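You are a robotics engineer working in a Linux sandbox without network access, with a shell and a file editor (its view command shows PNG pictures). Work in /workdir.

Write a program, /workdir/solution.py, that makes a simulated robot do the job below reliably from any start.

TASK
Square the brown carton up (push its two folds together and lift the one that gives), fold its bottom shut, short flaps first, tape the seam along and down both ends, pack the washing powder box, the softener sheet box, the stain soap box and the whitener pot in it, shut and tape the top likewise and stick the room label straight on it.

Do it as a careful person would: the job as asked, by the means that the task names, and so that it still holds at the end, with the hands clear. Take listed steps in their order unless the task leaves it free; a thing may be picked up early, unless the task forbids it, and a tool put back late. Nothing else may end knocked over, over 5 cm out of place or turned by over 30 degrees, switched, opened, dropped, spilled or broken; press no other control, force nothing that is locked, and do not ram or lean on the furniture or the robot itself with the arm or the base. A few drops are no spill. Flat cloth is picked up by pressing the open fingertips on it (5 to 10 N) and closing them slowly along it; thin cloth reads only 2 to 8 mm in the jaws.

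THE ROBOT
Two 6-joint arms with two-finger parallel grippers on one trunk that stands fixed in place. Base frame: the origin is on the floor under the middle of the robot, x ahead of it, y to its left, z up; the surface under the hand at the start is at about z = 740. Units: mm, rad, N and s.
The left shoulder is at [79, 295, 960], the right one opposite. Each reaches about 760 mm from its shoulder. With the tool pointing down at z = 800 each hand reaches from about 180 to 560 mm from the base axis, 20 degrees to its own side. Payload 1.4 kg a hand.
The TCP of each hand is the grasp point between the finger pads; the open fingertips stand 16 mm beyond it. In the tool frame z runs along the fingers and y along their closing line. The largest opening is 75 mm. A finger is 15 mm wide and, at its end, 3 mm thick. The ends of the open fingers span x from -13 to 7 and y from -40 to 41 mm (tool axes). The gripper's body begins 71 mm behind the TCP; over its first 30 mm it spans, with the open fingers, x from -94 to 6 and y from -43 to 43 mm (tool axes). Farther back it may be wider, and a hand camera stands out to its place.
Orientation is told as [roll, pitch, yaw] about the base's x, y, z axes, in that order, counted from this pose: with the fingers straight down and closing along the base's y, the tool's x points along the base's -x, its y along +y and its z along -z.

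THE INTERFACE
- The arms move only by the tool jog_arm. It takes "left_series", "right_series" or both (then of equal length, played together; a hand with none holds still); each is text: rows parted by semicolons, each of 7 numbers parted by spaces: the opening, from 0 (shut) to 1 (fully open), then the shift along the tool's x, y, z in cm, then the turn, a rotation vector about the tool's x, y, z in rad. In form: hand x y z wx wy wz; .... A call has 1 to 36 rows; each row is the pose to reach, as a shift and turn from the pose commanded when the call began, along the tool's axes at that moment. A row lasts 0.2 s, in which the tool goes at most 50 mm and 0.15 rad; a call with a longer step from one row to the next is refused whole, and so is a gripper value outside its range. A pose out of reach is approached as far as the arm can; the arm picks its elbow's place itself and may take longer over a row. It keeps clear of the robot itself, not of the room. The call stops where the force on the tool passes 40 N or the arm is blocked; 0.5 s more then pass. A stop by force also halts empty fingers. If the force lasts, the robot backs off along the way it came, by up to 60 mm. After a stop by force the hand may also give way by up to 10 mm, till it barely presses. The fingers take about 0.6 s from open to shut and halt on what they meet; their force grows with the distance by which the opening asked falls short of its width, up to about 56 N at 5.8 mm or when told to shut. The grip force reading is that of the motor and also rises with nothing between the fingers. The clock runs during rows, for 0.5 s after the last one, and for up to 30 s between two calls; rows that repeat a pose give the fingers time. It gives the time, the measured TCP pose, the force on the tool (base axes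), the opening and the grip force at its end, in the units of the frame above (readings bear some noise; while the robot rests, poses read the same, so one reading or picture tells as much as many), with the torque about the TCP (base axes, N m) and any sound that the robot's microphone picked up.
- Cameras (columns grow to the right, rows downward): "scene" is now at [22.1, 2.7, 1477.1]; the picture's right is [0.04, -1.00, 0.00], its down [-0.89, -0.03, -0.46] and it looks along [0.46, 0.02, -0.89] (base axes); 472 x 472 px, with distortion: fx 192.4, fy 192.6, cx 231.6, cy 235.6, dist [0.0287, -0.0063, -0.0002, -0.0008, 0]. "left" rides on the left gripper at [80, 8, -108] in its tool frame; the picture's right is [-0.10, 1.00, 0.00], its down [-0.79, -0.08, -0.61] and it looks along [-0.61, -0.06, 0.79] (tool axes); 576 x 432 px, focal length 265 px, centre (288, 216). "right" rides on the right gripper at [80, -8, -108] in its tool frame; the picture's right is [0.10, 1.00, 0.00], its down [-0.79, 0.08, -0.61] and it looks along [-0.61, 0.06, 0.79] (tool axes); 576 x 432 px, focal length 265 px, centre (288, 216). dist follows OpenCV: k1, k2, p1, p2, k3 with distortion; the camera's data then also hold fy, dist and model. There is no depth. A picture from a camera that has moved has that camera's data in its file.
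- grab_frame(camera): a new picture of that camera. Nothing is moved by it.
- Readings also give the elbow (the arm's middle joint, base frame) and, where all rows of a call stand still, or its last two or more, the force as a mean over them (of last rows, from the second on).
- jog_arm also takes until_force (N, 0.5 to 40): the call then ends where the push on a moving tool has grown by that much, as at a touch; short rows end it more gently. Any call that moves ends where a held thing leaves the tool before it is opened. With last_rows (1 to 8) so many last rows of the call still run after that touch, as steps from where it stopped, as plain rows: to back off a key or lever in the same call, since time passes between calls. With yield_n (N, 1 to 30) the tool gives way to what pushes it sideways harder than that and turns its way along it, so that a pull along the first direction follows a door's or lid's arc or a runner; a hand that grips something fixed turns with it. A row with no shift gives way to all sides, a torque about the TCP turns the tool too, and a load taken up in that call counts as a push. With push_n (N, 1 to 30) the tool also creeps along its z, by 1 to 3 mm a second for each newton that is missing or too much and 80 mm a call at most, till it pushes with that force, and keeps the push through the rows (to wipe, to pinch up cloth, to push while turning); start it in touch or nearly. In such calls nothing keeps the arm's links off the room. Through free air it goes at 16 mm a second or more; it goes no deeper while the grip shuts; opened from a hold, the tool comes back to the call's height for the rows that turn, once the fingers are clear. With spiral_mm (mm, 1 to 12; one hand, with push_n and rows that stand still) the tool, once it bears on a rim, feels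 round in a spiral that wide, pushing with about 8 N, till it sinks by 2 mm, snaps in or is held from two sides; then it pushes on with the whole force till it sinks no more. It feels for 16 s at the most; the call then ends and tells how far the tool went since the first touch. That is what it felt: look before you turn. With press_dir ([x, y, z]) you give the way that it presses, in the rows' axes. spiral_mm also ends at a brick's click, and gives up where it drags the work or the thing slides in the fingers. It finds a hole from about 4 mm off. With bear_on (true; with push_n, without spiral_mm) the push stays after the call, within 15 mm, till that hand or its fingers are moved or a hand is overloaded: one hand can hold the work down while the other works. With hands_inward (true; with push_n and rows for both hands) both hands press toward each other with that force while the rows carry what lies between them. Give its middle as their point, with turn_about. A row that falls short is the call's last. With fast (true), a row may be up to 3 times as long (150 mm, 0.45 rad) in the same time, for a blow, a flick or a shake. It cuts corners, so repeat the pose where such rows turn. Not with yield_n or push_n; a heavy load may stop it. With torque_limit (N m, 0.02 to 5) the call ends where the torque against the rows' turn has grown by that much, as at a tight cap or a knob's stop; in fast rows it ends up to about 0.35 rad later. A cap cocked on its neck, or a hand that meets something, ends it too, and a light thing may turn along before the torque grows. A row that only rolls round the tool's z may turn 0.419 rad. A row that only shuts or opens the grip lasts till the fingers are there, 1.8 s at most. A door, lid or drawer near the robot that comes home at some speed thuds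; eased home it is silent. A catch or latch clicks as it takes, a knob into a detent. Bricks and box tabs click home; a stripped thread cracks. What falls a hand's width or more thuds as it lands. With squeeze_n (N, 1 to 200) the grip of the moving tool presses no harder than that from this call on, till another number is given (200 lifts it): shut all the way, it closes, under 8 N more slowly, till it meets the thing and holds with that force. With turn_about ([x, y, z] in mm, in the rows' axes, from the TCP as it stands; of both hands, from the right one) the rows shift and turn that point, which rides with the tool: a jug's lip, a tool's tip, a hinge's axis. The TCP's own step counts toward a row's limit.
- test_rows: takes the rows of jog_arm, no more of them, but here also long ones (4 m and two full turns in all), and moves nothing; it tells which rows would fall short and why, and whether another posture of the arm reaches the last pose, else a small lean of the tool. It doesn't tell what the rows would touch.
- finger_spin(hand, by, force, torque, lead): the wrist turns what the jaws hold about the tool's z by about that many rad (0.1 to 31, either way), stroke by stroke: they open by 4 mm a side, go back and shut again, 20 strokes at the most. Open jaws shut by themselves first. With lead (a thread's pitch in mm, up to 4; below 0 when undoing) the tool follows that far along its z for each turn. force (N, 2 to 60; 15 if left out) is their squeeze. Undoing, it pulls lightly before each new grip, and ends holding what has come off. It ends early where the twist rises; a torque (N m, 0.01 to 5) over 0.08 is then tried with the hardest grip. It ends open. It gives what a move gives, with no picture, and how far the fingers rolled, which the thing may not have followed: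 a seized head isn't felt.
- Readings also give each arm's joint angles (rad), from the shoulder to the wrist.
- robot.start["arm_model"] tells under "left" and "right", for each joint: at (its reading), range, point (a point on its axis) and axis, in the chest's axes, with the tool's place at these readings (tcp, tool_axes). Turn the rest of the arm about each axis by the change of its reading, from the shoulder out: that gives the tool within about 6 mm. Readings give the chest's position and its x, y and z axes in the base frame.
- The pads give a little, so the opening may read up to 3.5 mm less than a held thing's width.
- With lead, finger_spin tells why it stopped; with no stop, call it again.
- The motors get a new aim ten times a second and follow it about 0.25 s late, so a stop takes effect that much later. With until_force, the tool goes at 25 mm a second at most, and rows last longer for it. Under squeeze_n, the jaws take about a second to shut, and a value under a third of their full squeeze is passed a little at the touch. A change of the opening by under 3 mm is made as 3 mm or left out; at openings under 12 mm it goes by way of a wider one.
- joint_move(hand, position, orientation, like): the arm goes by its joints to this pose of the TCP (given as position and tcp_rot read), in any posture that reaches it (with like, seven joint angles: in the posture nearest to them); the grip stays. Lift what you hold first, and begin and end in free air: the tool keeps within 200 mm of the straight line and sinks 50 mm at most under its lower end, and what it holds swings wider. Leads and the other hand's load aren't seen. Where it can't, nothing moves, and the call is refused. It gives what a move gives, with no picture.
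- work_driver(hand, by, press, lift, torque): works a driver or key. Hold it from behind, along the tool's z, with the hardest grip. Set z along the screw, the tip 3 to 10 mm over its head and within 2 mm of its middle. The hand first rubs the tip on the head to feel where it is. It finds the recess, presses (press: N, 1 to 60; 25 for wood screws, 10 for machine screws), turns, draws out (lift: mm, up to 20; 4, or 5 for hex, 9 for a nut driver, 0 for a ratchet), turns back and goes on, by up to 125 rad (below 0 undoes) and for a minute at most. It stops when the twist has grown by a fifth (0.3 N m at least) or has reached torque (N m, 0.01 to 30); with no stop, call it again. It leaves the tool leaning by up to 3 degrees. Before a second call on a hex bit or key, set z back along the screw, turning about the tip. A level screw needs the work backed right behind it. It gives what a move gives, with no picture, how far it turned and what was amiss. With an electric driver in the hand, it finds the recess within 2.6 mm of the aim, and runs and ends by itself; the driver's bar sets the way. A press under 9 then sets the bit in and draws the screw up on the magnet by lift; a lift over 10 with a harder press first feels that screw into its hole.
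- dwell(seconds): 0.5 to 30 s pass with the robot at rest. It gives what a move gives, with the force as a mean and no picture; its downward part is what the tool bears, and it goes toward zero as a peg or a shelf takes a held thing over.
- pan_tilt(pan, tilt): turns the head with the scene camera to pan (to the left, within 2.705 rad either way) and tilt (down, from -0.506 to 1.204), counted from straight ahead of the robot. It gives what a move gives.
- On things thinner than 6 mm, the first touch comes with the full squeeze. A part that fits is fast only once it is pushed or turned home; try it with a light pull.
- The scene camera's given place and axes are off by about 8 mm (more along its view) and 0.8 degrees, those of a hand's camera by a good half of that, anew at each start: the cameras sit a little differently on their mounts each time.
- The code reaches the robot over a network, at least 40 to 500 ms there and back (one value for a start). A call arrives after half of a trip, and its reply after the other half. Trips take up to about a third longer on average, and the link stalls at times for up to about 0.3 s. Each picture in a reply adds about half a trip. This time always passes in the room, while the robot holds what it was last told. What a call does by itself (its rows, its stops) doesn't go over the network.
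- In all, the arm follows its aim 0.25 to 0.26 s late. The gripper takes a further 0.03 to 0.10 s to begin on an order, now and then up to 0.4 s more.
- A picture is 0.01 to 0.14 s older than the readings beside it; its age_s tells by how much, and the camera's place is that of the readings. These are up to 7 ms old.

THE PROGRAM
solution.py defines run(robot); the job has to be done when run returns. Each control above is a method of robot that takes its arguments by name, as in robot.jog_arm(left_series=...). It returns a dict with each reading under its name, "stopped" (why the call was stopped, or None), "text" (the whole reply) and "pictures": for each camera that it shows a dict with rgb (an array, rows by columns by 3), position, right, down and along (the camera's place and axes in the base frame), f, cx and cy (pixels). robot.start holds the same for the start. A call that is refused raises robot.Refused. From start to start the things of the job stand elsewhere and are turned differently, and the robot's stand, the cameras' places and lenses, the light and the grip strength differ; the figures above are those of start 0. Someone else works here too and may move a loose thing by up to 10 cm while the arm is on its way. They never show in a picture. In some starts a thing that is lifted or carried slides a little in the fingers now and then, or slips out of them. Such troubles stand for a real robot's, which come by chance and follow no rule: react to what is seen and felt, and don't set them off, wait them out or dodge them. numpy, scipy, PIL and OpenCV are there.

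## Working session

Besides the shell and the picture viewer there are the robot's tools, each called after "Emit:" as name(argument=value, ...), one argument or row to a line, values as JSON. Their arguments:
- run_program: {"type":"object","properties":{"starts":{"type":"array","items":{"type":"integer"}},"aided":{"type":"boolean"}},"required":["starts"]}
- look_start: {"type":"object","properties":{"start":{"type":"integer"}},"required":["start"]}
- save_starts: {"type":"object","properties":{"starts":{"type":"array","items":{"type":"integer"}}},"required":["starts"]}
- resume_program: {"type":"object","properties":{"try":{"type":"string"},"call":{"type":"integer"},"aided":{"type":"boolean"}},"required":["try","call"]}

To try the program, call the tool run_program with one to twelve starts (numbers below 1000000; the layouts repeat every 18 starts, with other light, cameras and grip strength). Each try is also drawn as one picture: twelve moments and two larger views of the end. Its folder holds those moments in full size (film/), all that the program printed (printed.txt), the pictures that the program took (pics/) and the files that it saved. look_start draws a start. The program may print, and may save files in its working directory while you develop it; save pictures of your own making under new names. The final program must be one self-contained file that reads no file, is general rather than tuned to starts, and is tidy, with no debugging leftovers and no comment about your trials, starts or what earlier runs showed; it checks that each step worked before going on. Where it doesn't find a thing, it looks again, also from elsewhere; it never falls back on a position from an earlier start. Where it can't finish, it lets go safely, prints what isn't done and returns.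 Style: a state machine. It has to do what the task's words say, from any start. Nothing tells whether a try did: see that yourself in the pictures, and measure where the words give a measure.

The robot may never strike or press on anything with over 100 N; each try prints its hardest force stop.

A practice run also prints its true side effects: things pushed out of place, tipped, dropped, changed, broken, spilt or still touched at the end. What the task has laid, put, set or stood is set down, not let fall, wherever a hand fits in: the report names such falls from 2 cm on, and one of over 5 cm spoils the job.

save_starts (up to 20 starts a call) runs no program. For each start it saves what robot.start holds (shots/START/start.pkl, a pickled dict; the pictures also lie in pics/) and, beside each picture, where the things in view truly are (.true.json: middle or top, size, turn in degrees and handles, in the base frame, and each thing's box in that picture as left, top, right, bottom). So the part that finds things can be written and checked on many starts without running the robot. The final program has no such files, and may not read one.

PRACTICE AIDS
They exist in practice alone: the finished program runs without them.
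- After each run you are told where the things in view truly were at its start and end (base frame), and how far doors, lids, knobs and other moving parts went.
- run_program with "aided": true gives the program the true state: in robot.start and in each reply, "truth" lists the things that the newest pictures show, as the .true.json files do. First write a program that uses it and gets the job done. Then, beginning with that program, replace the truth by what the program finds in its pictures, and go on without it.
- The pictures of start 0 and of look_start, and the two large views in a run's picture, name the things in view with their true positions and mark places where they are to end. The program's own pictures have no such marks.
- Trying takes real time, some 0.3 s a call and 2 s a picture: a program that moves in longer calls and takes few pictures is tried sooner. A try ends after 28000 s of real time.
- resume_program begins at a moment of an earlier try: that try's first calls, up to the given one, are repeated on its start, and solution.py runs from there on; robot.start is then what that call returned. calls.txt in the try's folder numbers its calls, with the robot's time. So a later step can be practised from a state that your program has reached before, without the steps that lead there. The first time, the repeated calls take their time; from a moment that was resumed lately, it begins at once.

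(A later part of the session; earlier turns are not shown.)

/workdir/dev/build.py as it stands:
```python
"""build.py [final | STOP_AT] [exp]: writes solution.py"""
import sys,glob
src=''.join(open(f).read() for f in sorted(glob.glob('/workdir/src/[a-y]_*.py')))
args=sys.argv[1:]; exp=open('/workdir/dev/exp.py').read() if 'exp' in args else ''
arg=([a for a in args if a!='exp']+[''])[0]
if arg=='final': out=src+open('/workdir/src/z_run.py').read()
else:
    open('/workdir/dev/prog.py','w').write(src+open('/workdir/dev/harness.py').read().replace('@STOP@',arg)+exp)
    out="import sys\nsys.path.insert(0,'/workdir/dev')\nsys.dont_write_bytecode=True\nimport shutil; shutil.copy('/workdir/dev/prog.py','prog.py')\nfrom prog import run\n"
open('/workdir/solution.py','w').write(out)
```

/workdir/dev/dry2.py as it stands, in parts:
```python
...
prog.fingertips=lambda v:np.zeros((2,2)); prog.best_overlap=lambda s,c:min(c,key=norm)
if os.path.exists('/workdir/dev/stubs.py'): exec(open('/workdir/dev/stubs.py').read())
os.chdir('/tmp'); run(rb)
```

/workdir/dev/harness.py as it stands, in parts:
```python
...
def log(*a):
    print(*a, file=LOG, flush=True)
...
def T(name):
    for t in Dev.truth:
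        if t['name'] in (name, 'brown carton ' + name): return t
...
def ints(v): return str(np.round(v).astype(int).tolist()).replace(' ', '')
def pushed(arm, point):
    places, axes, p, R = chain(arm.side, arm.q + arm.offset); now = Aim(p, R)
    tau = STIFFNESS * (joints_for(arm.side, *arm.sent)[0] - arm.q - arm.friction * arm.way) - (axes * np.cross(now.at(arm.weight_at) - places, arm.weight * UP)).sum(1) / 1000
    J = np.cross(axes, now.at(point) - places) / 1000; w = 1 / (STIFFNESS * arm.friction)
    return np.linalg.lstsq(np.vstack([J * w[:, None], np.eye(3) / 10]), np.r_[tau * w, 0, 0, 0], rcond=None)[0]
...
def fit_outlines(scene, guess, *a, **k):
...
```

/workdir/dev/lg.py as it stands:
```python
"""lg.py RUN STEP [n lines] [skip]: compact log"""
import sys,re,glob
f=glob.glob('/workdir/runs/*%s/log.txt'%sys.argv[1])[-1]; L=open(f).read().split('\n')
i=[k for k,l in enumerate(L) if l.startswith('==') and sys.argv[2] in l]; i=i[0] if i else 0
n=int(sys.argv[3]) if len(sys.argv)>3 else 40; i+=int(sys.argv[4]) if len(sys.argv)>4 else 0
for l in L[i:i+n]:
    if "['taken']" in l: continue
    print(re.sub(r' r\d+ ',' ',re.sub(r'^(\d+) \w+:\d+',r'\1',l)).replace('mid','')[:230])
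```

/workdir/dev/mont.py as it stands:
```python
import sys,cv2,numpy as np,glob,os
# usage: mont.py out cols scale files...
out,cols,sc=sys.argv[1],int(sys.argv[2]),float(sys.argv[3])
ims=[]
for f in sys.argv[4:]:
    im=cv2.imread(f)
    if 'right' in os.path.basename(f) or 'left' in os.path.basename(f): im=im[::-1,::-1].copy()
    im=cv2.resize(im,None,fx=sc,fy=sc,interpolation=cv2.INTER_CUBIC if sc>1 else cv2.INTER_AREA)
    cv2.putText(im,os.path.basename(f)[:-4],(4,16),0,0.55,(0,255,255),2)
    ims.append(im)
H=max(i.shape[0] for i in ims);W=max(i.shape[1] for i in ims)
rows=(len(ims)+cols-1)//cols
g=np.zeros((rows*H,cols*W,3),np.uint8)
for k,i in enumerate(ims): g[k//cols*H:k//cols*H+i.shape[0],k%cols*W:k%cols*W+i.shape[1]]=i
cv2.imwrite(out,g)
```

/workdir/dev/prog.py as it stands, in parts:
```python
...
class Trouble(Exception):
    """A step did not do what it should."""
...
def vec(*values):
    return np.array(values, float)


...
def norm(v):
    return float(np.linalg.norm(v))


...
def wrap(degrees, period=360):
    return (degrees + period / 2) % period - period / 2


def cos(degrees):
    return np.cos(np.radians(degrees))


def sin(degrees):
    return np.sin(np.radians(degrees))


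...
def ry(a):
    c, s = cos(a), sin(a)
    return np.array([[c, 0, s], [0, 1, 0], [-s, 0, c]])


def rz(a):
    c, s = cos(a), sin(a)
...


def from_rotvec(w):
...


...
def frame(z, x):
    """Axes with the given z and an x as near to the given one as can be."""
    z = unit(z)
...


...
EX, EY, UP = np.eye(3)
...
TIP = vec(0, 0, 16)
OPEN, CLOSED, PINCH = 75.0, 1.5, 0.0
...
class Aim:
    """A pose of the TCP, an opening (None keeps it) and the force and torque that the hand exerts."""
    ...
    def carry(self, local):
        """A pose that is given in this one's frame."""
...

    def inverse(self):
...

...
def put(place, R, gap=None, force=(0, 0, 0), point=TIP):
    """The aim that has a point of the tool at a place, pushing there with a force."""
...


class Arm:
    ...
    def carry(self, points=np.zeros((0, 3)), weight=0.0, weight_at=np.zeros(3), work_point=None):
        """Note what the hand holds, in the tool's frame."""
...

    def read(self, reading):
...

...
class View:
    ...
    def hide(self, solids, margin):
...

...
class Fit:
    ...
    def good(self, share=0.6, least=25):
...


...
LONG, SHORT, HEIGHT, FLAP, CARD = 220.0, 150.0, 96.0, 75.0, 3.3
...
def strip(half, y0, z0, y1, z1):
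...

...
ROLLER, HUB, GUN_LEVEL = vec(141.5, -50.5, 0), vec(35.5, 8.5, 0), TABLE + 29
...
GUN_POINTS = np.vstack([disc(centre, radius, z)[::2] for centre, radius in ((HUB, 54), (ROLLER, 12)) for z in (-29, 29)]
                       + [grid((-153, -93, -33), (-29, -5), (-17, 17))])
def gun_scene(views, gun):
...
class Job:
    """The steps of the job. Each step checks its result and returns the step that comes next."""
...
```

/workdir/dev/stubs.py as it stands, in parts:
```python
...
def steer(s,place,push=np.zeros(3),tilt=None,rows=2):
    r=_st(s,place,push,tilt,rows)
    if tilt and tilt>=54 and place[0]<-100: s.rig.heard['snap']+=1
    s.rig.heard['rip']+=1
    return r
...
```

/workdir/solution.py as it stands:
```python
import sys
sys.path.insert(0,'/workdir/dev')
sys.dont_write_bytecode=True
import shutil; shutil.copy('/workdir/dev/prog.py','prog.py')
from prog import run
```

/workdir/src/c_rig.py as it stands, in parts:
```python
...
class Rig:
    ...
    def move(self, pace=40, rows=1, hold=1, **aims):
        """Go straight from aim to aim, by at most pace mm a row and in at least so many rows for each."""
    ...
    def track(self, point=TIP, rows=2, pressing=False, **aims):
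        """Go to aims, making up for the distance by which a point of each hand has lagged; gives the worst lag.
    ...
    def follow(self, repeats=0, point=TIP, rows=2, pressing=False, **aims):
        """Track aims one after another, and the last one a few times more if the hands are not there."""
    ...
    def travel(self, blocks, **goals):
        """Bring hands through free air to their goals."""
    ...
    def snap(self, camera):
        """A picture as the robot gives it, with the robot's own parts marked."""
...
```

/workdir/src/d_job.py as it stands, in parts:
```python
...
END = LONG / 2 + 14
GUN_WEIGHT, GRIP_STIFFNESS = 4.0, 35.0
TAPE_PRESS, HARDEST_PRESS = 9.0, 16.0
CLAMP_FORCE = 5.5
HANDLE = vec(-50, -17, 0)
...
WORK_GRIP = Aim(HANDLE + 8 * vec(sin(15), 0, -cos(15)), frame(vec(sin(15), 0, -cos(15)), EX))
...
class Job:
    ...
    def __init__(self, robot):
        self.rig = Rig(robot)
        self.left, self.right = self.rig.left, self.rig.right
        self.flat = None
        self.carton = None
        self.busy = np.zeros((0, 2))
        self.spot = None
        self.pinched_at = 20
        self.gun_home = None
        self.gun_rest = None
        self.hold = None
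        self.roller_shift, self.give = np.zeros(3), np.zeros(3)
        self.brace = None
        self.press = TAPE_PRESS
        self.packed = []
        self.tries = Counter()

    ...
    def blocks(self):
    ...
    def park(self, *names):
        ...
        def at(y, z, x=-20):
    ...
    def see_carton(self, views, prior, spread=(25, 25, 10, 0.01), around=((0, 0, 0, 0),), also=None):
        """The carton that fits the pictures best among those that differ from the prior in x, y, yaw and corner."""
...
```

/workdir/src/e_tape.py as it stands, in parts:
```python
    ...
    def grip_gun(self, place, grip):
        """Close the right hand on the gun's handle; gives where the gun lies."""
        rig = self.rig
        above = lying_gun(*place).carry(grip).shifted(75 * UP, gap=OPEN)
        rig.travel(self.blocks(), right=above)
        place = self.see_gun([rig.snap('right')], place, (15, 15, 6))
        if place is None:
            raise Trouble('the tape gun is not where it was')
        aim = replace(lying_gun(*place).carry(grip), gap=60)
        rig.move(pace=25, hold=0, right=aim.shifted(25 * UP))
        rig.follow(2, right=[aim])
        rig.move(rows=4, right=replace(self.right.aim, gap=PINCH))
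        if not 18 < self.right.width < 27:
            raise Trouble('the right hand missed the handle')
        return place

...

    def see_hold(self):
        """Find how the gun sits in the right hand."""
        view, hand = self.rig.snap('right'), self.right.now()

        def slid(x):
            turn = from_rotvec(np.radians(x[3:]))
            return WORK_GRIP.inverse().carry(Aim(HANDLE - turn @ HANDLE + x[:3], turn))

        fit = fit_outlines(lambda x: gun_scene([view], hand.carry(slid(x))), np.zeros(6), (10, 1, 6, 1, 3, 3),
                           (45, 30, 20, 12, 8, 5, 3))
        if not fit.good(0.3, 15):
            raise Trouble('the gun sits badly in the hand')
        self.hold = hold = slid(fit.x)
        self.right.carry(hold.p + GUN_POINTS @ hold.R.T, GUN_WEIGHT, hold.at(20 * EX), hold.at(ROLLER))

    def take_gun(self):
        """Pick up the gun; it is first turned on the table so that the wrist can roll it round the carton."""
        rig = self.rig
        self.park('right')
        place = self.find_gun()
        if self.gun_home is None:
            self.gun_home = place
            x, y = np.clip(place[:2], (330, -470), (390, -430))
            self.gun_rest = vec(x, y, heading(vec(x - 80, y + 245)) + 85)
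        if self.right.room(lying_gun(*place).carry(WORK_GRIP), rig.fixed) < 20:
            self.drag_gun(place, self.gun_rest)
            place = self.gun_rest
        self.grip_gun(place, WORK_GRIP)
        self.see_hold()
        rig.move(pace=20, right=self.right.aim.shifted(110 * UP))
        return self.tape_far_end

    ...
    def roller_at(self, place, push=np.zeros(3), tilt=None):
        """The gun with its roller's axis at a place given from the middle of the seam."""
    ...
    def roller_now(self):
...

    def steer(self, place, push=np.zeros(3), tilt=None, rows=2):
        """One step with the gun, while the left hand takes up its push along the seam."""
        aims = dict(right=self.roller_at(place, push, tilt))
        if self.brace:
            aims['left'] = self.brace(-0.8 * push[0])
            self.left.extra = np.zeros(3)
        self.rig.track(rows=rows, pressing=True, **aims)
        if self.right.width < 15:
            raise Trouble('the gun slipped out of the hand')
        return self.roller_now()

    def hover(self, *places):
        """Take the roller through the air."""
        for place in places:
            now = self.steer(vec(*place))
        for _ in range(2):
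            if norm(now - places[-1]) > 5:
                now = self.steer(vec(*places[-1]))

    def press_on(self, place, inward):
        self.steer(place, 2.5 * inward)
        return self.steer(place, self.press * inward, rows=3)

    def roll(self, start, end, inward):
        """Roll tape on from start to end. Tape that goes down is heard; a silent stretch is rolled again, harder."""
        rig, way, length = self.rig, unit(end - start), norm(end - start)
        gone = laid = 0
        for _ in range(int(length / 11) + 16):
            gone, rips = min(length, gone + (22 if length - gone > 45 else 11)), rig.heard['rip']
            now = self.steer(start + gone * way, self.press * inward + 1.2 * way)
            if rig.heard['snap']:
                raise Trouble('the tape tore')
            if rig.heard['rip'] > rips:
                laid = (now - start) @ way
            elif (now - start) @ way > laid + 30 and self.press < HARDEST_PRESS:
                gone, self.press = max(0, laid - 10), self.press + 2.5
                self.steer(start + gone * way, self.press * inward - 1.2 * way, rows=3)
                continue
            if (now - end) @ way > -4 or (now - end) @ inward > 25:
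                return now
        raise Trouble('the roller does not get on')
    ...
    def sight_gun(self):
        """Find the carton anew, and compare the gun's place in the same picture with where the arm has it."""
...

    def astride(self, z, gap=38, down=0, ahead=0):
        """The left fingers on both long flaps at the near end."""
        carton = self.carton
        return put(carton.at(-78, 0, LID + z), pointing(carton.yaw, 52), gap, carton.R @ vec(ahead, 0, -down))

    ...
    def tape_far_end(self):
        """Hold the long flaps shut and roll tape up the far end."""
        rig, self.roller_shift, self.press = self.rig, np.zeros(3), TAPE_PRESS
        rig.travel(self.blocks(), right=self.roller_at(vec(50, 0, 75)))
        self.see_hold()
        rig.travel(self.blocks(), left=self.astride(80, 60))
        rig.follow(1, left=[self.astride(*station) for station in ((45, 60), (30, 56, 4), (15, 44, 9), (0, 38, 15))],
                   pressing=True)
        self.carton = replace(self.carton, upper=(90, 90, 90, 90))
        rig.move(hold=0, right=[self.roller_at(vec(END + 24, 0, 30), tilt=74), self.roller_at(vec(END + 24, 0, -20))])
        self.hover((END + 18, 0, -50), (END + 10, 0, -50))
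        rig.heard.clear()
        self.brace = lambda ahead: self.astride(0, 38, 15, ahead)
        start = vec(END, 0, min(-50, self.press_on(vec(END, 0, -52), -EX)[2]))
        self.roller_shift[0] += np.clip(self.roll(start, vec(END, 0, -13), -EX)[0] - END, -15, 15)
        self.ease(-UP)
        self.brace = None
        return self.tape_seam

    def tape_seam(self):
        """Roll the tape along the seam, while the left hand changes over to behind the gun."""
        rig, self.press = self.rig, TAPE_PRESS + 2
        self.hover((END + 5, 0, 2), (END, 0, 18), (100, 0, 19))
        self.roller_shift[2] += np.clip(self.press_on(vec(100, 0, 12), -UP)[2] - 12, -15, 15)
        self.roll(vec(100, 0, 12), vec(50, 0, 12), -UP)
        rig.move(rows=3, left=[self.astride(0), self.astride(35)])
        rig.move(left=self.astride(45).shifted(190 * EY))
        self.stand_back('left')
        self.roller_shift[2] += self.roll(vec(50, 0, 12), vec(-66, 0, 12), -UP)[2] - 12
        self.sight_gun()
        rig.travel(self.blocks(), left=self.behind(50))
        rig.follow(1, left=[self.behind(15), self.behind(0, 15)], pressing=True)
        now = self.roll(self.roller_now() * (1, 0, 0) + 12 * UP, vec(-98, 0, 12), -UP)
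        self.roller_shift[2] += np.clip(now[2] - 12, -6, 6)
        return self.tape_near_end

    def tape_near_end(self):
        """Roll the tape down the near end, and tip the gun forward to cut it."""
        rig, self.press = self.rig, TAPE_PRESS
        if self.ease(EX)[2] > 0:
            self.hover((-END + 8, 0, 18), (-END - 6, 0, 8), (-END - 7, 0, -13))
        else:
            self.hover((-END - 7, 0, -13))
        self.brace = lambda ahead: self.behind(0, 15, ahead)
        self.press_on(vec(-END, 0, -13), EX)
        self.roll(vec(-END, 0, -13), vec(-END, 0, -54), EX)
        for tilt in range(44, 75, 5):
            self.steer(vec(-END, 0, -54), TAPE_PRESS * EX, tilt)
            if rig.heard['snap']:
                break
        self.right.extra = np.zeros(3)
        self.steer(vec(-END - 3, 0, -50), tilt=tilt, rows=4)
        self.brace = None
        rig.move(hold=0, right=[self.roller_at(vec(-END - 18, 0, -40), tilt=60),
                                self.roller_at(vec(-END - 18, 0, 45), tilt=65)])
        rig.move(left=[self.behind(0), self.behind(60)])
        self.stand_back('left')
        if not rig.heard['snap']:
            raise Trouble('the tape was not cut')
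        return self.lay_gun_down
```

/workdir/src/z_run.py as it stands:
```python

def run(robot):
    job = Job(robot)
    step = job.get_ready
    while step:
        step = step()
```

View /workdir/tmp/m.jpg

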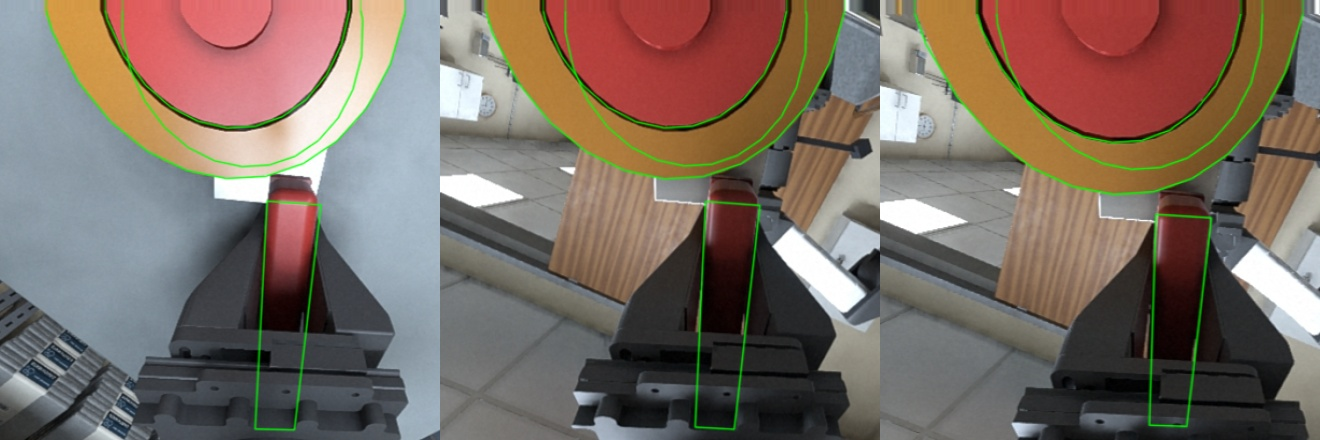

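```bash
cd /workdir && python - <<'EOF'
p='src/e_tape.py'; s=open(p).read()
a=s.index("    def see_hold(self"); b=s.index("    def take_gun(self")
s=s[:a]+'''    def see_hold(self, lifted=True):
        """Find how the gun sits in the right hand: how deep while it lies flat, how it has turned when lifted."""
        view, hand = self.rig.snap('right'), self.right.now()
        before = self.hold if lifted else WORK_GRIP.inverse()

        def slid(x):
            turn = from_rotvec(np.radians(x[3:]))
            return before.carry(Aim(HANDLE - turn @ HANDLE + x[:3], turn))

        fit = fit_outlines(lambda x: gun_scene([view], hand.carry(slid(x))), np.zeros(6),
                           (4, 1, 0.7, 1, 2.5, 2) if lifted else (10, 1, 6, 1, 0.4, 2), (45, 30, 20, 12, 8, 5, 3))
        if not fit.good(0.3, 15):
            raise Trouble('the gun sits badly in the hand')
        self.hold = hold = slid(fit.x)
        self.right.carry(hold.p + GUN_POINTS @ hold.R.T, GUN_WEIGHT, hold.at(20 * EX), hold.at(ROLLER))

'''+s[b:]
s=s.replace("        self.see_hold()\n        rig.move(pace=20","        self.see_hold(lifted=False)\n        rig.move(pace=20")
a=s.index("    def steer(self"); b=s.index("    def astride(self")
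s=s[:a]+'''    def steer(self, place, push=np.zeros(3), tilt=None, rows=2):
        """One step with the gun, while the left hand takes up its push along the seam."""
        aims, rips = dict(right=self.roller_at(place, push, tilt)), self.rig.heard['rip']
        if self.brace:
            aims['left'] = self.brace(-0.8 * push[0])
            self.left.extra = np.zeros(3)
        self.rig.track(rows=rows, pressing=True, **aims)
        if self.right.width < 15:
            raise Trouble('the gun slipped out of the hand')
        now = self.roller_now()
        if self.rig.heard['rip'] > rips:
            self.laid = now
        return now

    def hover(self, *places):
        """Take the roller through the air."""
        for place in places:
            now = self.steer(vec(*place))
        for _ in range(2):
            if norm(now - places[-1]) > 5:
                now = self.steer(vec(*places[-1]))

    def press_on(self, place, inward):
        self.steer(place, 2.5 * inward)
        self.laid = self.steer(place, TAPE_PRESS * inward, rows=3)
        return self.laid

    def ease(self, back):
        """Take the load off the roller where it is."""
        self.right.extra = np.zeros(3)
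        return self.steer(self.roller_now() + 3 * back, rows=5)

    def roll(self, end, inward):
        """Roll tape on up to the end. It is heard as it goes down; where it is not, the roller is off the seam."""
        way, sidesteps = np.cross(EY, inward), [10, -20, 30, -40]
        left = (end - self.roller_now()) @ way
        for _ in range(40):
            left = max(0, left - (22 if left > 45 else 11))
            now = self.steer(end - left * way, TAPE_PRESS * inward + 1.2 * way)
            if self.rig.heard['snap']:
                raise Trouble('the tape tore')
            if (now - end) @ inward > 25:
                return now
            if (now - self.laid) @ way > 29:
                if not sidesteps:
                    raise Trouble('the tape does not stick')
                left = (end - self.laid) @ way
                self.ease(-way)
                self.roller_shift[1] += sidesteps.pop(0)
                self.hover(end - left * way - 7 * inward)
                self.press_on(end - left * way, inward)
            elif (now - end) @ way > -4:
                return now
        raise Trouble('the roller does not get on')

    def sight_past_gun(self):
        view, gun = self.rig.snap('scene'), self.right.now().carry(self.hold)
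        view.hide([gun.p + GUN_POINTS @ gun.R.T], 3)
        carton, fit = self.see_carton([view], self.carton, (8, 2, 1, 0.01))
        if fit.good(0.4):
            self.carton = carton

'''+s[b:]
s=s.replace("rig, self.roller_shift, self.press = self.rig, np.zeros(3), TAPE_PRESS","rig, self.roller_shift = self.rig, np.zeros(3)")
s=s.replace("""        start = vec(END, 0, min(-50, self.press_on(vec(END, 0, -52), -EX)[2]))
        self.roller_shift[0] += np.clip(self.roll(start, vec(END, 0, -13), -EX)[0] - END, -15, 15)
""","""        self.press_on(vec(END, 0, -54), -EX)
        self.roller_shift[0] += np.clip(self.roll(vec(END, 0, -13), -EX)[0] - END, -15, 15)
""")
s=s.replace("rig, self.press = self.rig, TAPE_PRESS + 2","rig = self.rig").replace("rig, self.press = self.rig, TAPE_PRESS","rig = self.rig")
s=s.replace("self.roll(vec(100, 0, 12), vec(50","self.roll(vec(50").replace("self.roll(vec(50, 0, 12), vec(-66","self.roll(vec(-66").replace("self.roll(self.roller_now() * (1, 0, 0) + 12 * UP, vec(-98","self.roll(vec(-98").replace("self.roll(vec(-END, 0, -13), vec(-END","self.roll(vec(-END").replace("self.sight_gun()","self.sight_past_gun()")
open(p,'w').write(s)
p='src/d_job.py'; s=open(p).read()
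s=s.replace("GUN_WEIGHT, GRIP_STIFFNESS = 4.0, 35.0\nTAPE_PRESS, HARDEST_PRESS = 9.0, 16.0","GUN_WEIGHT, GRIP_STIFFNESS, TAPE_PRESS = 4.0, 35.0, 8.0")
s=s.replace("        self.press = TAPE_PRESS\n","        self.laid = None\n")
open(p,'w').write(s)
p='dev/stubs.py'; s=open(p).read()
s=s.replace("    s.rig.heard['rip']+=1","    s.laid=r")
open(p,'w').write(s)
EOF
python dev/build.py && FROM=take_gun python dev/dry2.py 4 2>&1 | tail
```

```text
    plan take_uppe:1169 ['right'] spare -2
    tape_seam:1519 arms 47
    plan bend_near:1610 ['left'] spare -0
    bend_near:1610 l ik 0.05@20/22 [0.83, 0.66, 1.01, 1.49, 1.4, -0.74]
get_ready@0 calibrate@5 place_flat@39 open_carton@48 stand_up@74 square_up@81 fold_short_flaps@91 fold_long_flaps@124 take_gun@137 tape_far_end@155 tape_seam@174 tape_near_end@200 lay_gun_down@217 tip_over@223 turn_upright@245 bend_near_flap_out@252 end@267 clock 529 real 6  
```

Emit:
resume_program(
  try="087_start4",
  call=164,
  aided=true,
)

```text
start 4: the program ran to its end; ended at 494 s after 101 calls; force stops 0; side effects: none; picture: runs/090_start4/film.png
truly, at the start (base frame, mm): brown carton middle [338.0, -48.0, 742.0], turned -110.0 degrees; washing powder box middle [328.0, 229.0, 760.0], turned 9.0 degrees; brown carton inside top [299.0, -34.0, 818.0], turned -110.0 degrees; softener sheet box middle [315.0, 313.0, 757.0], turned 9.0 degrees; stain soap box middle [259.0, 397.0, 757.0], turned 9.0 degrees; whitener pot middle [344.0, 410.0, 764.0], turned 9.0 degrees; room label middle [580.0, -457.0, 815.0], turned -79.0 degrees; brown carton left wall middle [350.0, -15.0, 748.0], turned to 2.0 degrees (shut 90.0, open 0.0); brown carton back wall middle [287.0, -189.0, 751.0], turned to 178.0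 degrees (shut 90.0, open 0.0); brown carton front bottom flap middle [257.0, -19.0, 742.0], turned to 0.0 degrees (shut 90.0, open 0.0); brown carton left bottom flap middle [273.0, 13.0, 748.0], turned to 0.0 degrees (shut 90.0, open 0.0); brown carton front top flap middle [419.0, -78.0, 742.0], turned to 0.0 degrees (shut 90.0, open 0.0); brown carton left top flap middle [428.0, -43.0, 748.0], turned to 0.0 degrees (shut 90.0, open 0.0); brown carton back bottom flap middle [206.0, -160.0, 751.0], turned to 0.0 degrees (shut 90.0, open 0.0); brown carton back top flap middle [368.0, -219.0, 751.0], turned to 0.0 degrees (shut 90.0, open 0.0); goods tray middle [315.0, 316.0, 746.0], turned 9.0 degrees
truly, at the end (base frame, mm): brown carton middle [401.0, 49.0, 864.0], turned 180.0 degrees; washing powder box middle [328.0, 229.0, 760.0], turned 9.0 degrees; brown carton inside top [400.0, -28.0, 906.0], turned 180.0 degrees; softener sheet box middle [315.0, 313.0, 757.0], turned 9.0 degrees; stain soap box middle [259.0, 397.0, 757.0], turned 9.0 degrees; whitener pot middle [344.0, 410.0, 764.0], turned 9.0 degrees; room label middle [580.0, -457.0, 815.0], turned -79.0 degrees; brown carton right bottom flap middle [325.0, -28.0, 908.0], turned to 90.9 degrees (shut 90.0, open 0.0); brown carton right wall middle [287.0, -27.0, 864.0], turned to 89.0 degrees (shut 90.0, open 0.0); brown carton front bottom flap middle [400.0, 11.0, 912.0], turned to 90.3 degrees (shut 90.0, open 0.0); brown carton back bottom flap middle [398.0, -66.0, 912.0], turned to 90.4 degrees (shut 90.0, open 0.0); brown carton back wall middle [397.0, -105.0, 864.0], turned to 91.0 degrees (shut 90.0, open 0.0); brown carton right top flap middle [288.0, -27.0, 782.0], turned to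 1.1 degrees (shut 90.0, open 0.0); brown carton front top flap middle [401.0, 49.0, 778.0], turned to 0.6 degrees (shut 90.0, open 0.0); goods tray middle [315.0, 316.0, 746.0], turned 9.0 degrees; carton leaflet middle [664.0, -112.0, 873.0], turned -88.0 degrees
truly, parts that move: brown carton left wall turns from 90 (shut) to 0 (open) degrees: 2 at the start, 2 to 2 on the way, 2 at the end; brown carton back wall turns from 90 (shut) to 0 (open) degrees: 178 at the start, 91 to 178 on the way, 91 at the end; brown carton front bottom flap turns from 90 (shut) to 0 (open) degrees: 0 at the start, 0 to 90.4 on the way, 90.3 at the end; brown carton left bottom flap turns from 90 (shut) to 0 (open) degrees: 0 at the start, 0 to 91.6 on the way, 91.1 at the end; brown carton front top flap turns from 90 (shut) to 0 (open) degrees: 0 at the start, -5.6 to 1.4 on the way, 0.6 at the end; brown carton left top flap turns from 90 (shut) to 0 (open) degrees: 0 at the start, 0 to 0 on the way, 0 at the end; brown carton back bottom flap turns from 90 (shut) to 0 (open) degrees: 0 at the start, 0 to 90.4 on the way, 90.4 at the end; brown carton back top flap turns from 90 (shut) to 0 (open) degrees: 0 at the start, 0 to 0 on the way, 0 at the end
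resume 087_start4/ck_164_tape_seam.sig 0.0
TROUBLE 265 turn_upright the right hand missed the flap F(401,49,864) R(287,-27,864) y180 t90 bBf=90 fBf=90 lw=89 rBf=90
tape_far_end@164 tape_seam@186 tape_near_end@214 lay_gun_down@231 tip_over@238 turn_upright@261 end@265 clock 494 real 369 F(401,49,864) R(287,-27,864) y180 t90 bBf=90 fBf=90 lw=89 rBf=90
```

```bash
cd /workdir && python dev/tl.py 090_start4 tape_far_end 130
```

```text
== 164 tape_far_end clock 0
| 167[46,-3,67] b72 roll-2 f[0,0,1] t[35,-6,66] c402 | 
   fit see_hold:1368 [-0.6  1.   0.  -0.7  0.2 -0.4] 135 / 165 F(402,21,864) R(286,-51,864
| 176[147,-6,-26] b84 roll-2 f[0,0,1] t[139,-7,-25] c402 | 177[136,-3,-48] b88 roll-2 f[0,1,0] t[127,-6,-46] c402 | 178[135,-3,-55] b88 roll-2 f[0,1,0] t[127,-6,-53] c402 | 179[134,-2,-55] b88 roll-2 f[0,1,0] t[127,-5,-53] c402 | 180[136,2,-46] b87 roll-2 f[0,1,0] t[130,-4,-45] c402 | 181[133,1,-62] b87 roll-2 f[-3,0,1] t[128,-6,-60] c402 | 182[130,3,-60] b88 roll-1 f[-8,-1,2] t[127,2,-58] c402 | 183[129,5,-32] b86 roll-1 f[-8,-1,2] t[125,-1,-30] c402 rip| 184[129,3,-25] b85 roll-1 f[-8,-1,2] t[127,-2,-23] c402 | 185[128,3,-17] b84 roll-0 f[-8,-2,2] t[125,0,-14] c402 rip| 186[129,1,-18] b83 roll-1 f[-1,0,0] t[127,-3,-17] c402 | 
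== 186 tape_seam clock 360
| 187[127,-1,-11] b83 roll-2 f[0,0,1] t[126,-7,-10] c402 | 188[124,1,19] b82 roll-1 f[0,0,0] t[123,-2,20] c402 | 189[85,0,19] b78 roll-2 f[1,0,1] t[82,-4,20] c402 rip| 190[103,-2,22] b75 roll-1 f[0,0,0] t[100,-4,22] c402 | 191[101,-1,9] b76 roll-1 f[0,0,-2] t[97,-3,11] c402 rip| 192[101,0,8] b77 roll-1 f[0,0,-7] t[100,-3,11] c402 | 193[75,4,12] b74 roll-0 f[-1,0,-8] t[72,3,10] c402 rip| 194[68,3,12] b73 roll-0 f[-1,0,-8] t[65,1,10] c402 | 195[56,1,12] b73 roll-0 f[-1,0,-8] t[52,-2,10] c402 rip| 196[50,-1,12] b72 roll-0 f[-1,0,-9] t[47,-3,10] c402 | 200[21,1,13] b68 roll-0 f[0,1,-10] t[16,-1,10] c402 rip| 201[10,1,13] b62 roll-0 f[-1,0,-8] t[8,-1,11] c402 | 202[-15,1,15] b57 roll-0 f[-1,0,-8] t[-20,-1,10] c402 rip| 203[-36,2,16] b52 roll1 f[-1,-1,-8] t[-40,1,11] c402 rip| 204[-46,0,17] b50 roll1 f[-1,0,-8] t[-49,-2,11] c402 | 205[-57,-1,17] b47 roll1 f[-1,-1,-8] t[-63,-2,10] c402 rip| 206[-63,-1,17] b46 roll1 f[-2,-1,-8] t[-66,-4,11] c402 | 
   fit see_carto:1156 [ 1.1 -0.1 -0.6 -0. ] 53 / 72 F(402,20,864) R(285,-51,864) y177 t90 
| 212[-76,0,14] b44 roll1 f[-2,-2,-7] t[-81,-1,10] c402 rip| 213[-86,-2,13] b42 roll1 f[-3,-2,-6] t[-92,-3,9] c402 | 214[-97,0,14] b40 roll1 f[-3,-2,-6] t[-100,-2,11] c402 rip| 
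== 214 tape_near_end clock 394
| 215[-95,0,14] b40 roll1 f[2,1,-2] t[-96,-1,13] c402 | 216[-123,3,14] b38 roll-0 f[-1,-1,2] t[-124,3,14] c402 | 217[-128,-3,7] b36 roll-0 f[0,0,1] t[-129,-4,7] c402 | 218[-128,-3,-16] b36 roll-1 f[0,0,1] t[-129,-6,-17] c402 | 219[-129,-3,-17] b36 roll-1 f[0,0,1] t[-130,-4,-18] c402 | 220[-131,-1,-18] b36 roll-1 f[-2,-2,3] t[-130,-2,-19] c402 | 221[-127,3,-13] b37 roll-0 f[3,0,0] t[-127,3,-11] c402 rip| 222[-127,1,-10] b37 roll1 f[12,3,-2] t[-128,1,-8] c402 | 223[-124,-2,-18] b36 roll-0 f[9,1,-1] t[-128,-2,-19] c402 | 224[-125,-4,-34] b36 roll-1 f[10,2,-2] t[-128,-5,-34] c402 rip| 225[-126,-2,-44] b36 roll-1 f[12,4,-3] t[-129,-2,-45] c402 rip| 226[-126,1,-56] b37 roll-1 f[9,1,-1] t[-126,0,-55] c402 | 227[-123,5,-49] b44 roll1 f[10,1,-2] t[-126,3,-49] c402 snap| 228[-131,4,-50] b44 roll-0 f[-1,-2,2] t[-134,-1,-53] c402 | 229[-143,1,43] b65 roll-2 f[0,-1,1] t[-150,-5,40] c402 | 
== 231 lay_gun_down clock 417
| 234[108,-315,-60] b43 roll-87 f[0,0,1] t[112,-324,-54] c402 | 235[107,-315,-132] b48 roll-87 f[1,1,0] t[112,-323,-126] c402 | 236[106,-315,-151] b64 roll-87 f[1,1,-2] t[111,-322,-145] c402 | 
== 238 tip_over clock 443
| 
   fit see_carto:1156 [ 1.8 -0.6  0.1 -0. ] 58 / 92 mid(397,-56,864) y177 t90 bBf=90 fBf=9
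| 
   fit see_carto:1156 [12.6  9.1 -1.6  0. ] 43 / 80 F(401,49,864) R(287,-27,864) y180 t90 
| 
== 261 turn_upright clock 480
| 
TROUBLE the right hand missed the flap
```

```bash
cd /workdir && python dev/lg.py 090_start4 tip_over 28 | sed -E 's/ (bBf|fBf|lBf|rBf|lw)=[0-9]+//g' | cut -c1-170; ls runs/090_start4/film; python dev/mont.py tmp/m.jpg 2 1 runs/090_start4/film/{08,09,10,11}*
```

```text
== 238 tip_over clock 443
   fit see_carto:1156 [ 1.8 -0.6  0.1 -0. ] 58 / 92 (397,-56,864) y177 t90
   seen [400. -51. 863.] yaw -5.1 corner 88.0 [90, 90, 90, 90]
241 l[412,90,931] e[-1,0,-2] w75 F5 r[387,-193,929] e[-1,-1,-4] w2 F7 (397,-56,864) y177 t90
242 l[400,55,849] e[-9,1,-14] w75 F3 r[378,-156,847] e[-12,1,-16] w2 F3 (397,-56,864) y177 t90
243 l[408,39,862] e[0,-1,-1] w75 F7 r[388,-142,861] e[-4,0,-2] w2 F5 (397,-56,864) y177 t90
244 l[409,39,863] e[0,-1,-1] w75 F6 r[396,-142,864] e[2,0,-1] w2 F6 (397,-56,864) y177 t90
245 l[409,34,862] e[2,4,-2] w75 F8 r[392,-135,861] e[-1,-4,-3] w2 F7 (400,-58,864) y174 t90
246 l[410,34,862] e[4,3,-2] w75 F8 r[391,-135,861] e[-2,-3,-4] w2 F9 (400,-58,864) y174 t90
247 l[395,37,890] e[-6,-2,-5] w75 F8 r[401,-122,906] e[4,2,10] w2 F5 (389,-49,880) y-177 t74
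248 l[394,45,915] e[-9,-2,-11] w75 F7 r[404,-117,924] e[5,-1,6] w2 F7 (389,-47,893) y-174 t70
249 l[403,46,923] e[-4,0,-8] w75 F7 r[404,-116,925] e[8,0,8] w2 F5 (387,-49,876) y-174 t79
250 l[402,37,941] e[-3,-10,10] w75 F5 r[392,-108,926] e[-2,7,9] w2 F6 (387,-50,864) y-174 t90
251 l[400,34,930] e[-3,-13,10] w75 F7 r[398,-107,923] e[-1,9,8] w2 F6 (387,-50,864) y-174 t90
252 l[400,33,925] e[-3,-13,9] w75 F8 r[399,-107,923] e[-1,9,8] w2 F7 (387,-50,864) y-174 t90
253 l[400,33,925] e[-4,-14,10] w75 F9 r[398,-106,923] e[-3,10,8] w2 F8 (387,-50,864) y-174 t90
254 l[407,30,933] e[4,-16,20] w75 F9 r[402,-105,921] e[0,10,6] w2 F9 (387,-50,864) y-174 t90
255 l[405,28,931] e[6,-19,68] w74 F17 r[402,-101,918] e[2,15,47] w2 F14 (387,-53,864) y-174 t90
256 l[421,26,926] e[25,-20,109] w74 F26 r[405,-101,916] e[6,15,99] w0 F32 (396,-50,863) y179 t90 ftf=-5
257 l[421,29,928] e[21,-19,75] w74 F10 r[405,-102,918] e[5,16,64] w1 F13 (396,-49,863) y179 t90 ftf=-4
258 l[415,84,883] e[15,-2,20] w75 F3 r[413,-146,913] e[13,10,50] w2 F14 (398,-74,875) y-179 t101
259 l[399,126,934] e[-1,0,1] w75 F6 r[399,-197,929] e[-1,-1,-4] w2 F6 (399,-28,864) y180 t90
   fit see_carto:1156 [12.6  9.1 -1.6  0. ] 43 / 80 F(401,49,864) R(287,-27,864) y180 t90
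   seen [412.6 -25.9 853.3] yaw -1.6 corner 90.0 [0, 0, 0, 0]
== 261 turn_upright clock 480
263 r[254,2,997] e[0,-1,-3] w60 F5 F(401,49,864) R(287,-27,864) y180 t90
00_314s.png
01_332s.png
02_350s.png
03_370s.png
04_384s.png
05_404s.png
06_404s.png
07_426s.png
08_447s.png
09_472s.png
10_480s.png
11_494s.png
```

View /workdir/tmp/m.jpg

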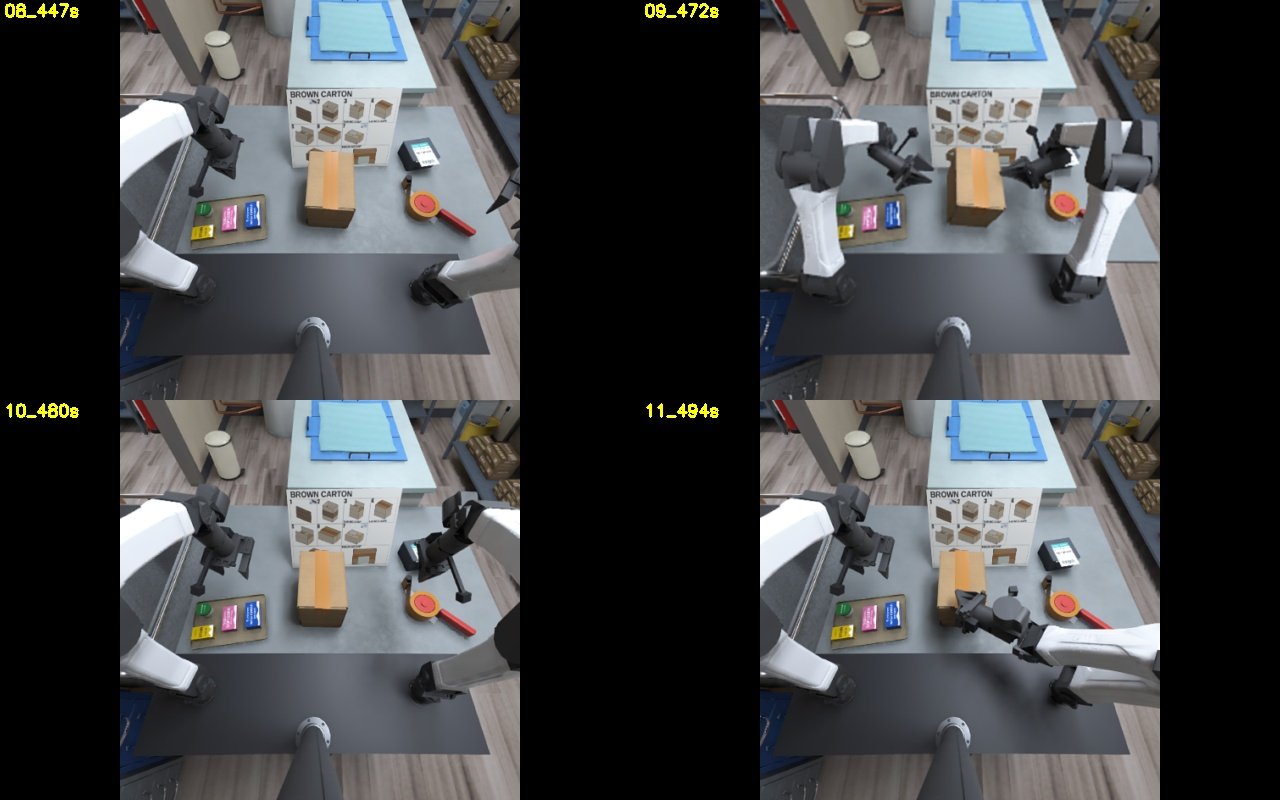

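```bash
cd /workdir && cat > dev/exp.py <<'EOF'

def tip_over(self):
    rig=self.rig; self.park('right')
    def true():
        f=T('brown carton'); R=rz(f['yaw']+180); return vec(*f['centre'])-76.6*R[:,1], wrap(f['yaw']+180)
    def clamp(centre,yaw,out,force,gaps,dip,back):
        aims={}
        for (name,arm),gap in zip(rig.arms.items(),gaps):
            side=rz(yaw)@EY*arm.side
            R=rz(yaw)@ry(-back)@frame(vec(0,-arm.side*cos(dip),-sin(dip)),UP)
            aims[name]=put(centre+side*(SHORT/2+6+out),R,gap,-force*side)
        return aims
    first=True
    for force,gaps,dip,back in ((5.5,(CLOSED,CLOSED),42,62),(8,(CLOSED,CLOSED),42,62),(5.5,(CLOSED,CLOSED),20,62),(8,(OPEN,OPEN),20,62),(8,(OPEN,OPEN),20,20)):
        rig.snap('scene'); c,yaw=true(); log('EXP',force,gaps,dip,back,c,yaw); k=(gaps,dip,back)
        if first: rig.travel(self.blocks(),**clamp(c+70*UP,yaw,60,0,*k)); first=False
        rig.move(hold=0,**clamp(c,yaw,25,0,*k))
        rig.follow(1,**{n:[a] for n,a in clamp(c,yaw,10,0,*k).items()})
        for z,f in ((0,2),(0,force),(10,force),(20,force),(32,force),(32,force),(10,force),(-3,force)):
            rig.track(rows=3,pressing=True,**clamp(c+z*UP,yaw,0,f,*k)); log('     f',ints(pushed(self.left,TIP)),ints(pushed(self.right,TIP)))
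        rig.move(rows=4,hold=0,**clamp(c,yaw,25,0,*k))
Job.tip_over=tip_over
EOF
python dev/build.py exp
```

```text
(no output)
```

Emit:
resume_program(
  try="090_start4",
  call=238,
  aided=true,
)

```text
start 4: the program ran to its end; ended at 522 s after 66 calls; force stops 0; side effects: none; picture: runs/091_start4/film.png
truly, at the start (base frame, mm): brown carton middle [338.0, -48.0, 742.0], turned -110.0 degrees; washing powder box middle [328.0, 229.0, 760.0], turned 9.0 degrees; brown carton inside top [299.0, -34.0, 818.0], turned -110.0 degrees; softener sheet box middle [315.0, 313.0, 757.0], turned 9.0 degrees; stain soap box middle [259.0, 397.0, 757.0], turned 9.0 degrees; whitener pot middle [344.0, 410.0, 764.0], turned 9.0 degrees; room label middle [580.0, -457.0, 815.0], turned -79.0 degrees; brown carton left wall middle [350.0, -15.0, 748.0], turned to 2.0 degrees (shut 90.0, open 0.0); brown carton back wall middle [287.0, -189.0, 751.0], turned to 178.0 degrees (shut 90.0, open 0.0); brown carton front bottom flap middle [257.0, -19.0, 742.0], turned to 0.0 degrees (shut 90.0, open 0.0); brown carton left bottom flap middle [273.0, 13.0, 748.0], turned to 0.0 degrees (shut 90.0, open 0.0); brown carton front top flap middle [419.0, -78.0, 742.0], turned to 0.0 degrees (shut 90.0, open 0.0); brown carton left top flap middle [428.0, -43.0, 748.0], turned to 0.0 degrees (shut 90.0, open 0.0); brown carton back bottom flap middle [206.0, -160.0, 751.0], turned to 0.0 degrees (shut 90.0, open 0.0); brown carton back top flap middle [368.0, -219.0, 751.0], turned to 0.0 degrees (shut 90.0, open 0.0); goods tray middle [315.0, 316.0, 746.0], turned 9.0 degrees
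truly, at the end (base frame, mm): brown carton middle [412.0, -15.0, 864.0], turned 170.0 degrees; washing powder box middle [328.0, 229.0, 760.0], turned 9.0 degrees; brown carton inside top [398.0, -91.0, 906.0], turned 170.0 degrees; softener sheet box middle [315.0, 313.0, 757.0], turned 9.0 degrees; stain soap box middle [259.0, 397.0, 757.0], turned 9.0 degrees; whitener pot middle [344.0, 410.0, 764.0], turned 9.0 degrees; room label middle [580.0, -457.0, 815.0], turned -79.0 degrees; brown carton back wall middle [381.0, -166.0, 864.0], turned to 91.0 degrees (shut 90.0, open 0.0); brown carton back bottom flap middle [388.0, -128.0, 912.0], turned to 90.3 degrees (shut 90.0, open 0.0); brown carton front bottom flap middle [405.0, -53.0, 912.0], turned to 90.2 degrees (shut 90.0, open 0.0); brown carton front top flap middle [411.0, -15.0, 778.0], turned to 0.3 degrees (shut 90.0, open 0.0); brown carton back top flap middle [381.0, -165.0, 778.0], turned to 0.6 degrees (shut 90.0, open 0.0); brown carton right bottom flap middle [324.0, -78.0, 908.0], turned to 91.0 degrees (shut 90.0, open 0.0); brown carton left wall middle [506.0, -111.0, 864.0], turned to 89.0 degrees (shut 90.0, open 0.0); brown carton right wall middle [286.0, -70.0, 864.0], turned to 89.0 degrees (shut 90.0, open 0.0); brown carton right top flap middle [287.0, -70.0, 782.0], turned to 1.1 degrees (shut 90.0, open 0.0)
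truly, parts that move: brown carton left wall turns from 90 (shut) to 0 (open) degrees: 2 at the start, 2 to 89 on the way, 89 at the end; brown carton back wall turns from 90 (shut) to 0 (open) degrees: 178 at the start, 91 to 178 on the way, 91 at the end; brown carton front bottom flap turns from 90 (shut) to 0 (open) degrees: 0 at the start, 0 to 90.4 on the way, 90.2 at the end; brown carton left bottom flap turns from 90 (shut) to 0 (open) degrees: 0 at the start, 0 to 91.6 on the way, 91 at the end; brown carton front top flap turns from 90 (shut) to 0 (open) degrees: 0 at the start, -0.9 to 0.9 on the way, 0.3 at the end; brown carton left top flap turns from 90 (shut) to 0 (open) degrees: 0 at the start, 0 to 0 on the way, 0 at the end; brown carton back bottom flap turns from 90 (shut) to 0 (open) degrees: 0 at the start, 0 to 90.4 on the way, 90.3 at the end; brown carton back top flap turns from 90 (shut) to 0 (open) degrees: 0 at the start, 0 to 0.6 on the way, 0.6 at the end
resume 090_start4/ck_238_tip_over.sig 0.0
tip_over@238 end@304 clock 522 real 137 mid(396,-90,864) y170 t90 bBf=90 fBf=90 lw=89 rBf=91
```

```bash
cd /workdir && python - <<'EOF'
import re
L=open('/workdir/runs/091_start4/log.txt').read().split('\n')
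for i,l in enumerate(L):
    if l.startswith('EXP'): print(l)
    if l.startswith('     f'): print(re.sub(r' (r\d+|w\d+|F\d+|e\[\S+|\w+f=\S+|lw=\d+|None|\w+:\d+)','',L[i-1]),l.strip())
EOF
```

```text
EXP 5.5 (1.5, 1.5) 42 62 [398.  -56.5 864. ] -3.0
245 l[406,29,863] r[393,-141,862] mid(397,-63,864) y176 t90 f [0,-4,0] [0,4,0]
246 l[404,29,863] r[392,-140,861] mid(396,-63,864) y174 t90 f [0,-8,0] [1,7,0]
247 l[402,29,874] r[393,-140,873] mid(396,-63,864) y174 t90 f [0,-7,-1] [1,7,0]
248 l[402,29,883] r[394,-140,884] mid(396,-63,864) y174 t90 f [0,-7,-1] [1,7,0]
249 l[402,29,896] r[393,-140,895] mid(396,-63,864) y174 t90 f [0,-7,-1] [1,7,0]
250 l[402,29,894] r[396,-140,897] mid(396,-63,864) y174 t90 f [0,-7,0] [1,7,0]
251 l[400,29,871] r[392,-140,874] mid(396,-63,864) y174 t90 f [0,-7,1] [1,7,1]
252 l[402,28,862] r[395,-141,863] mid(396,-63,864) y174 t90 f [-1,-6,1] [1,7,0]
EXP 8 (1.5, 1.5) 42 62 [397.  -64.2 864. ] -6.0
258 l[409,21,863] r[388,-148,862] mid(395,-71,864) y173 t90 f [0,-4,0] [1,5,0]
259 l[411,19,866] r[387,-147,861] mid(393,-70,864) y170 t90 f [-1,-9,0] [2,9,0]
260 l[404,20,872] r[389,-147,874] mid(393,-70,864) y170 t90 f [-1,-9,0] [1,9,0]
261 l[405,21,881] r[388,-147,884] mid(394,-70,864) y170 t90 f [-1,-10,-1] [1,9,0]
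262 l[405,20,896] r[388,-147,897] mid(394,-70,864) y170 t90 f [-1,-10,0] [1,9,0]
263 l[405,21,895] r[388,-146,895] mid(394,-70,864) y170 t90 f [-1,-10,0] [1,9,0]
264 l[406,20,873] r[386,-146,871] mid(394,-70,864) y170 t90 f [-1,-9,0] [2,10,1]
265 l[406,20,861] r[390,-146,862] mid(394,-70,864) y170 t90 f [-1,-9,1] [1,9,1]
EXP 5.5 (1.5, 1.5) 20 62 [396.  -71.7 864. ] -9.0
270 l[411,10,866] r[384,-154,864] mid(396,-79,864) y172 t90 f [0,-3,0] [2,5,1]
271 l[412,9,867] r[386,-154,864] mid(398,-80,864) y172 t90 f [-2,-6,-1] [2,8,0]
272 l[407,11,866] r[379,-152,870] mid(391,-78,867) y171 t88 f [-1,-6,-1] [1,7,0]
273 l[407,11,878] r[382,-153,883] mid(393,-78,879) y172 t87 f [-1,-6,0] [1,7,-1]
274 l[408,11,893] r[382,-153,895] mid(393,-78,892) y172 t89 f [-1,-7,0] [1,7,-1]
275 l[408,11,893] r[382,-153,895] mid(393,-78,893) y172 t89 f [-1,-7,0] [1,7,0]
276 l[409,11,880] r[386,-153,877] mid(395,-78,877) y172 t90 f [-1,-7,1] [2,7,1]
277 l[410,11,867] r[384,-153,864] mid(396,-78,864) y172 t90 f [-1,-7,0] [2,7,0]
EXP 8 (75.0, 75.0) 20 62 [396.3 -77.9 864. ] -8.0
283 l[410,4,866] r[382,-160,864] mid(393,-85,864) y171 t90 f [0,-3,-1] [2,5,1]
284 l[409,3,866] r[383,-159,864] mid(394,-85,864) y171 t90 f [-1,-9,-1] [3,11,-1]
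285 l[407,4,868] r[379,-158,867] mid(390,-83,867) y170 t89 f [-1,-9,-1] [3,10,0]
286 l[408,4,884] r[383,-158,881] mid(393,-83,881) y171 t90 f [-1,-9,-1] [4,10,1]
287 l[408,4,898] r[385,-159,894] mid(393,-84,895) y171 t90 f [-1,-9,-1] [4,10,1]
288 l[408,4,897] r[385,-159,894] mid(393,-83,895) y171 t90 f [-1,-9,-1] [4,11,1]
289 l[410,4,878] r[383,-158,877] mid(393,-83,876) y170 t89 f [-1,-9,-1] [4,10,2]
290 l[411,4,866] r[386,-158,865] mid(395,-83,864) y171 t90 f [-1,-9,-1] [4,10,2]
EXP 8 (75.0, 75.0) 20 20 [397.  -83.7 864. ] -9.0
296 l[411,-1,862] r[383,-166,863] mid(396,-90,864) y170 t90 f [0,-3,0] [2,5,0]
297 l[410,-2,861] r[384,-165,863] mid(396,-90,864) y170 t90 f [-2,-8,0] [1,9,0]
298 l[410,-2,874] r[384,-165,874] mid(396,-90,864) y170 t90 f [-2,-8,0] [1,9,0]
299 l[410,-2,885] r[388,-165,884] mid(396,-90,864) y170 t90 f [-2,-8,0] [2,9,0]
300 l[409,-2,895] r[382,-164,896] mid(395,-91,864) y168 t90 f [-2,-8,0] [1,9,0]
301 l[409,-2,895] r[384,-164,896] mid(395,-91,864) y168 t90 f [-1,-8,0] [1,9,0]
302 l[410,-2,882] r[383,-164,878] mid(396,-89,864) y170 t90 f [-1,-8,0] [1,9,0]
303 l[410,-2,865] r[383,-164,863] mid(396,-89,864) y170 t90 f [-1,-8,0] [2,9,0]
```

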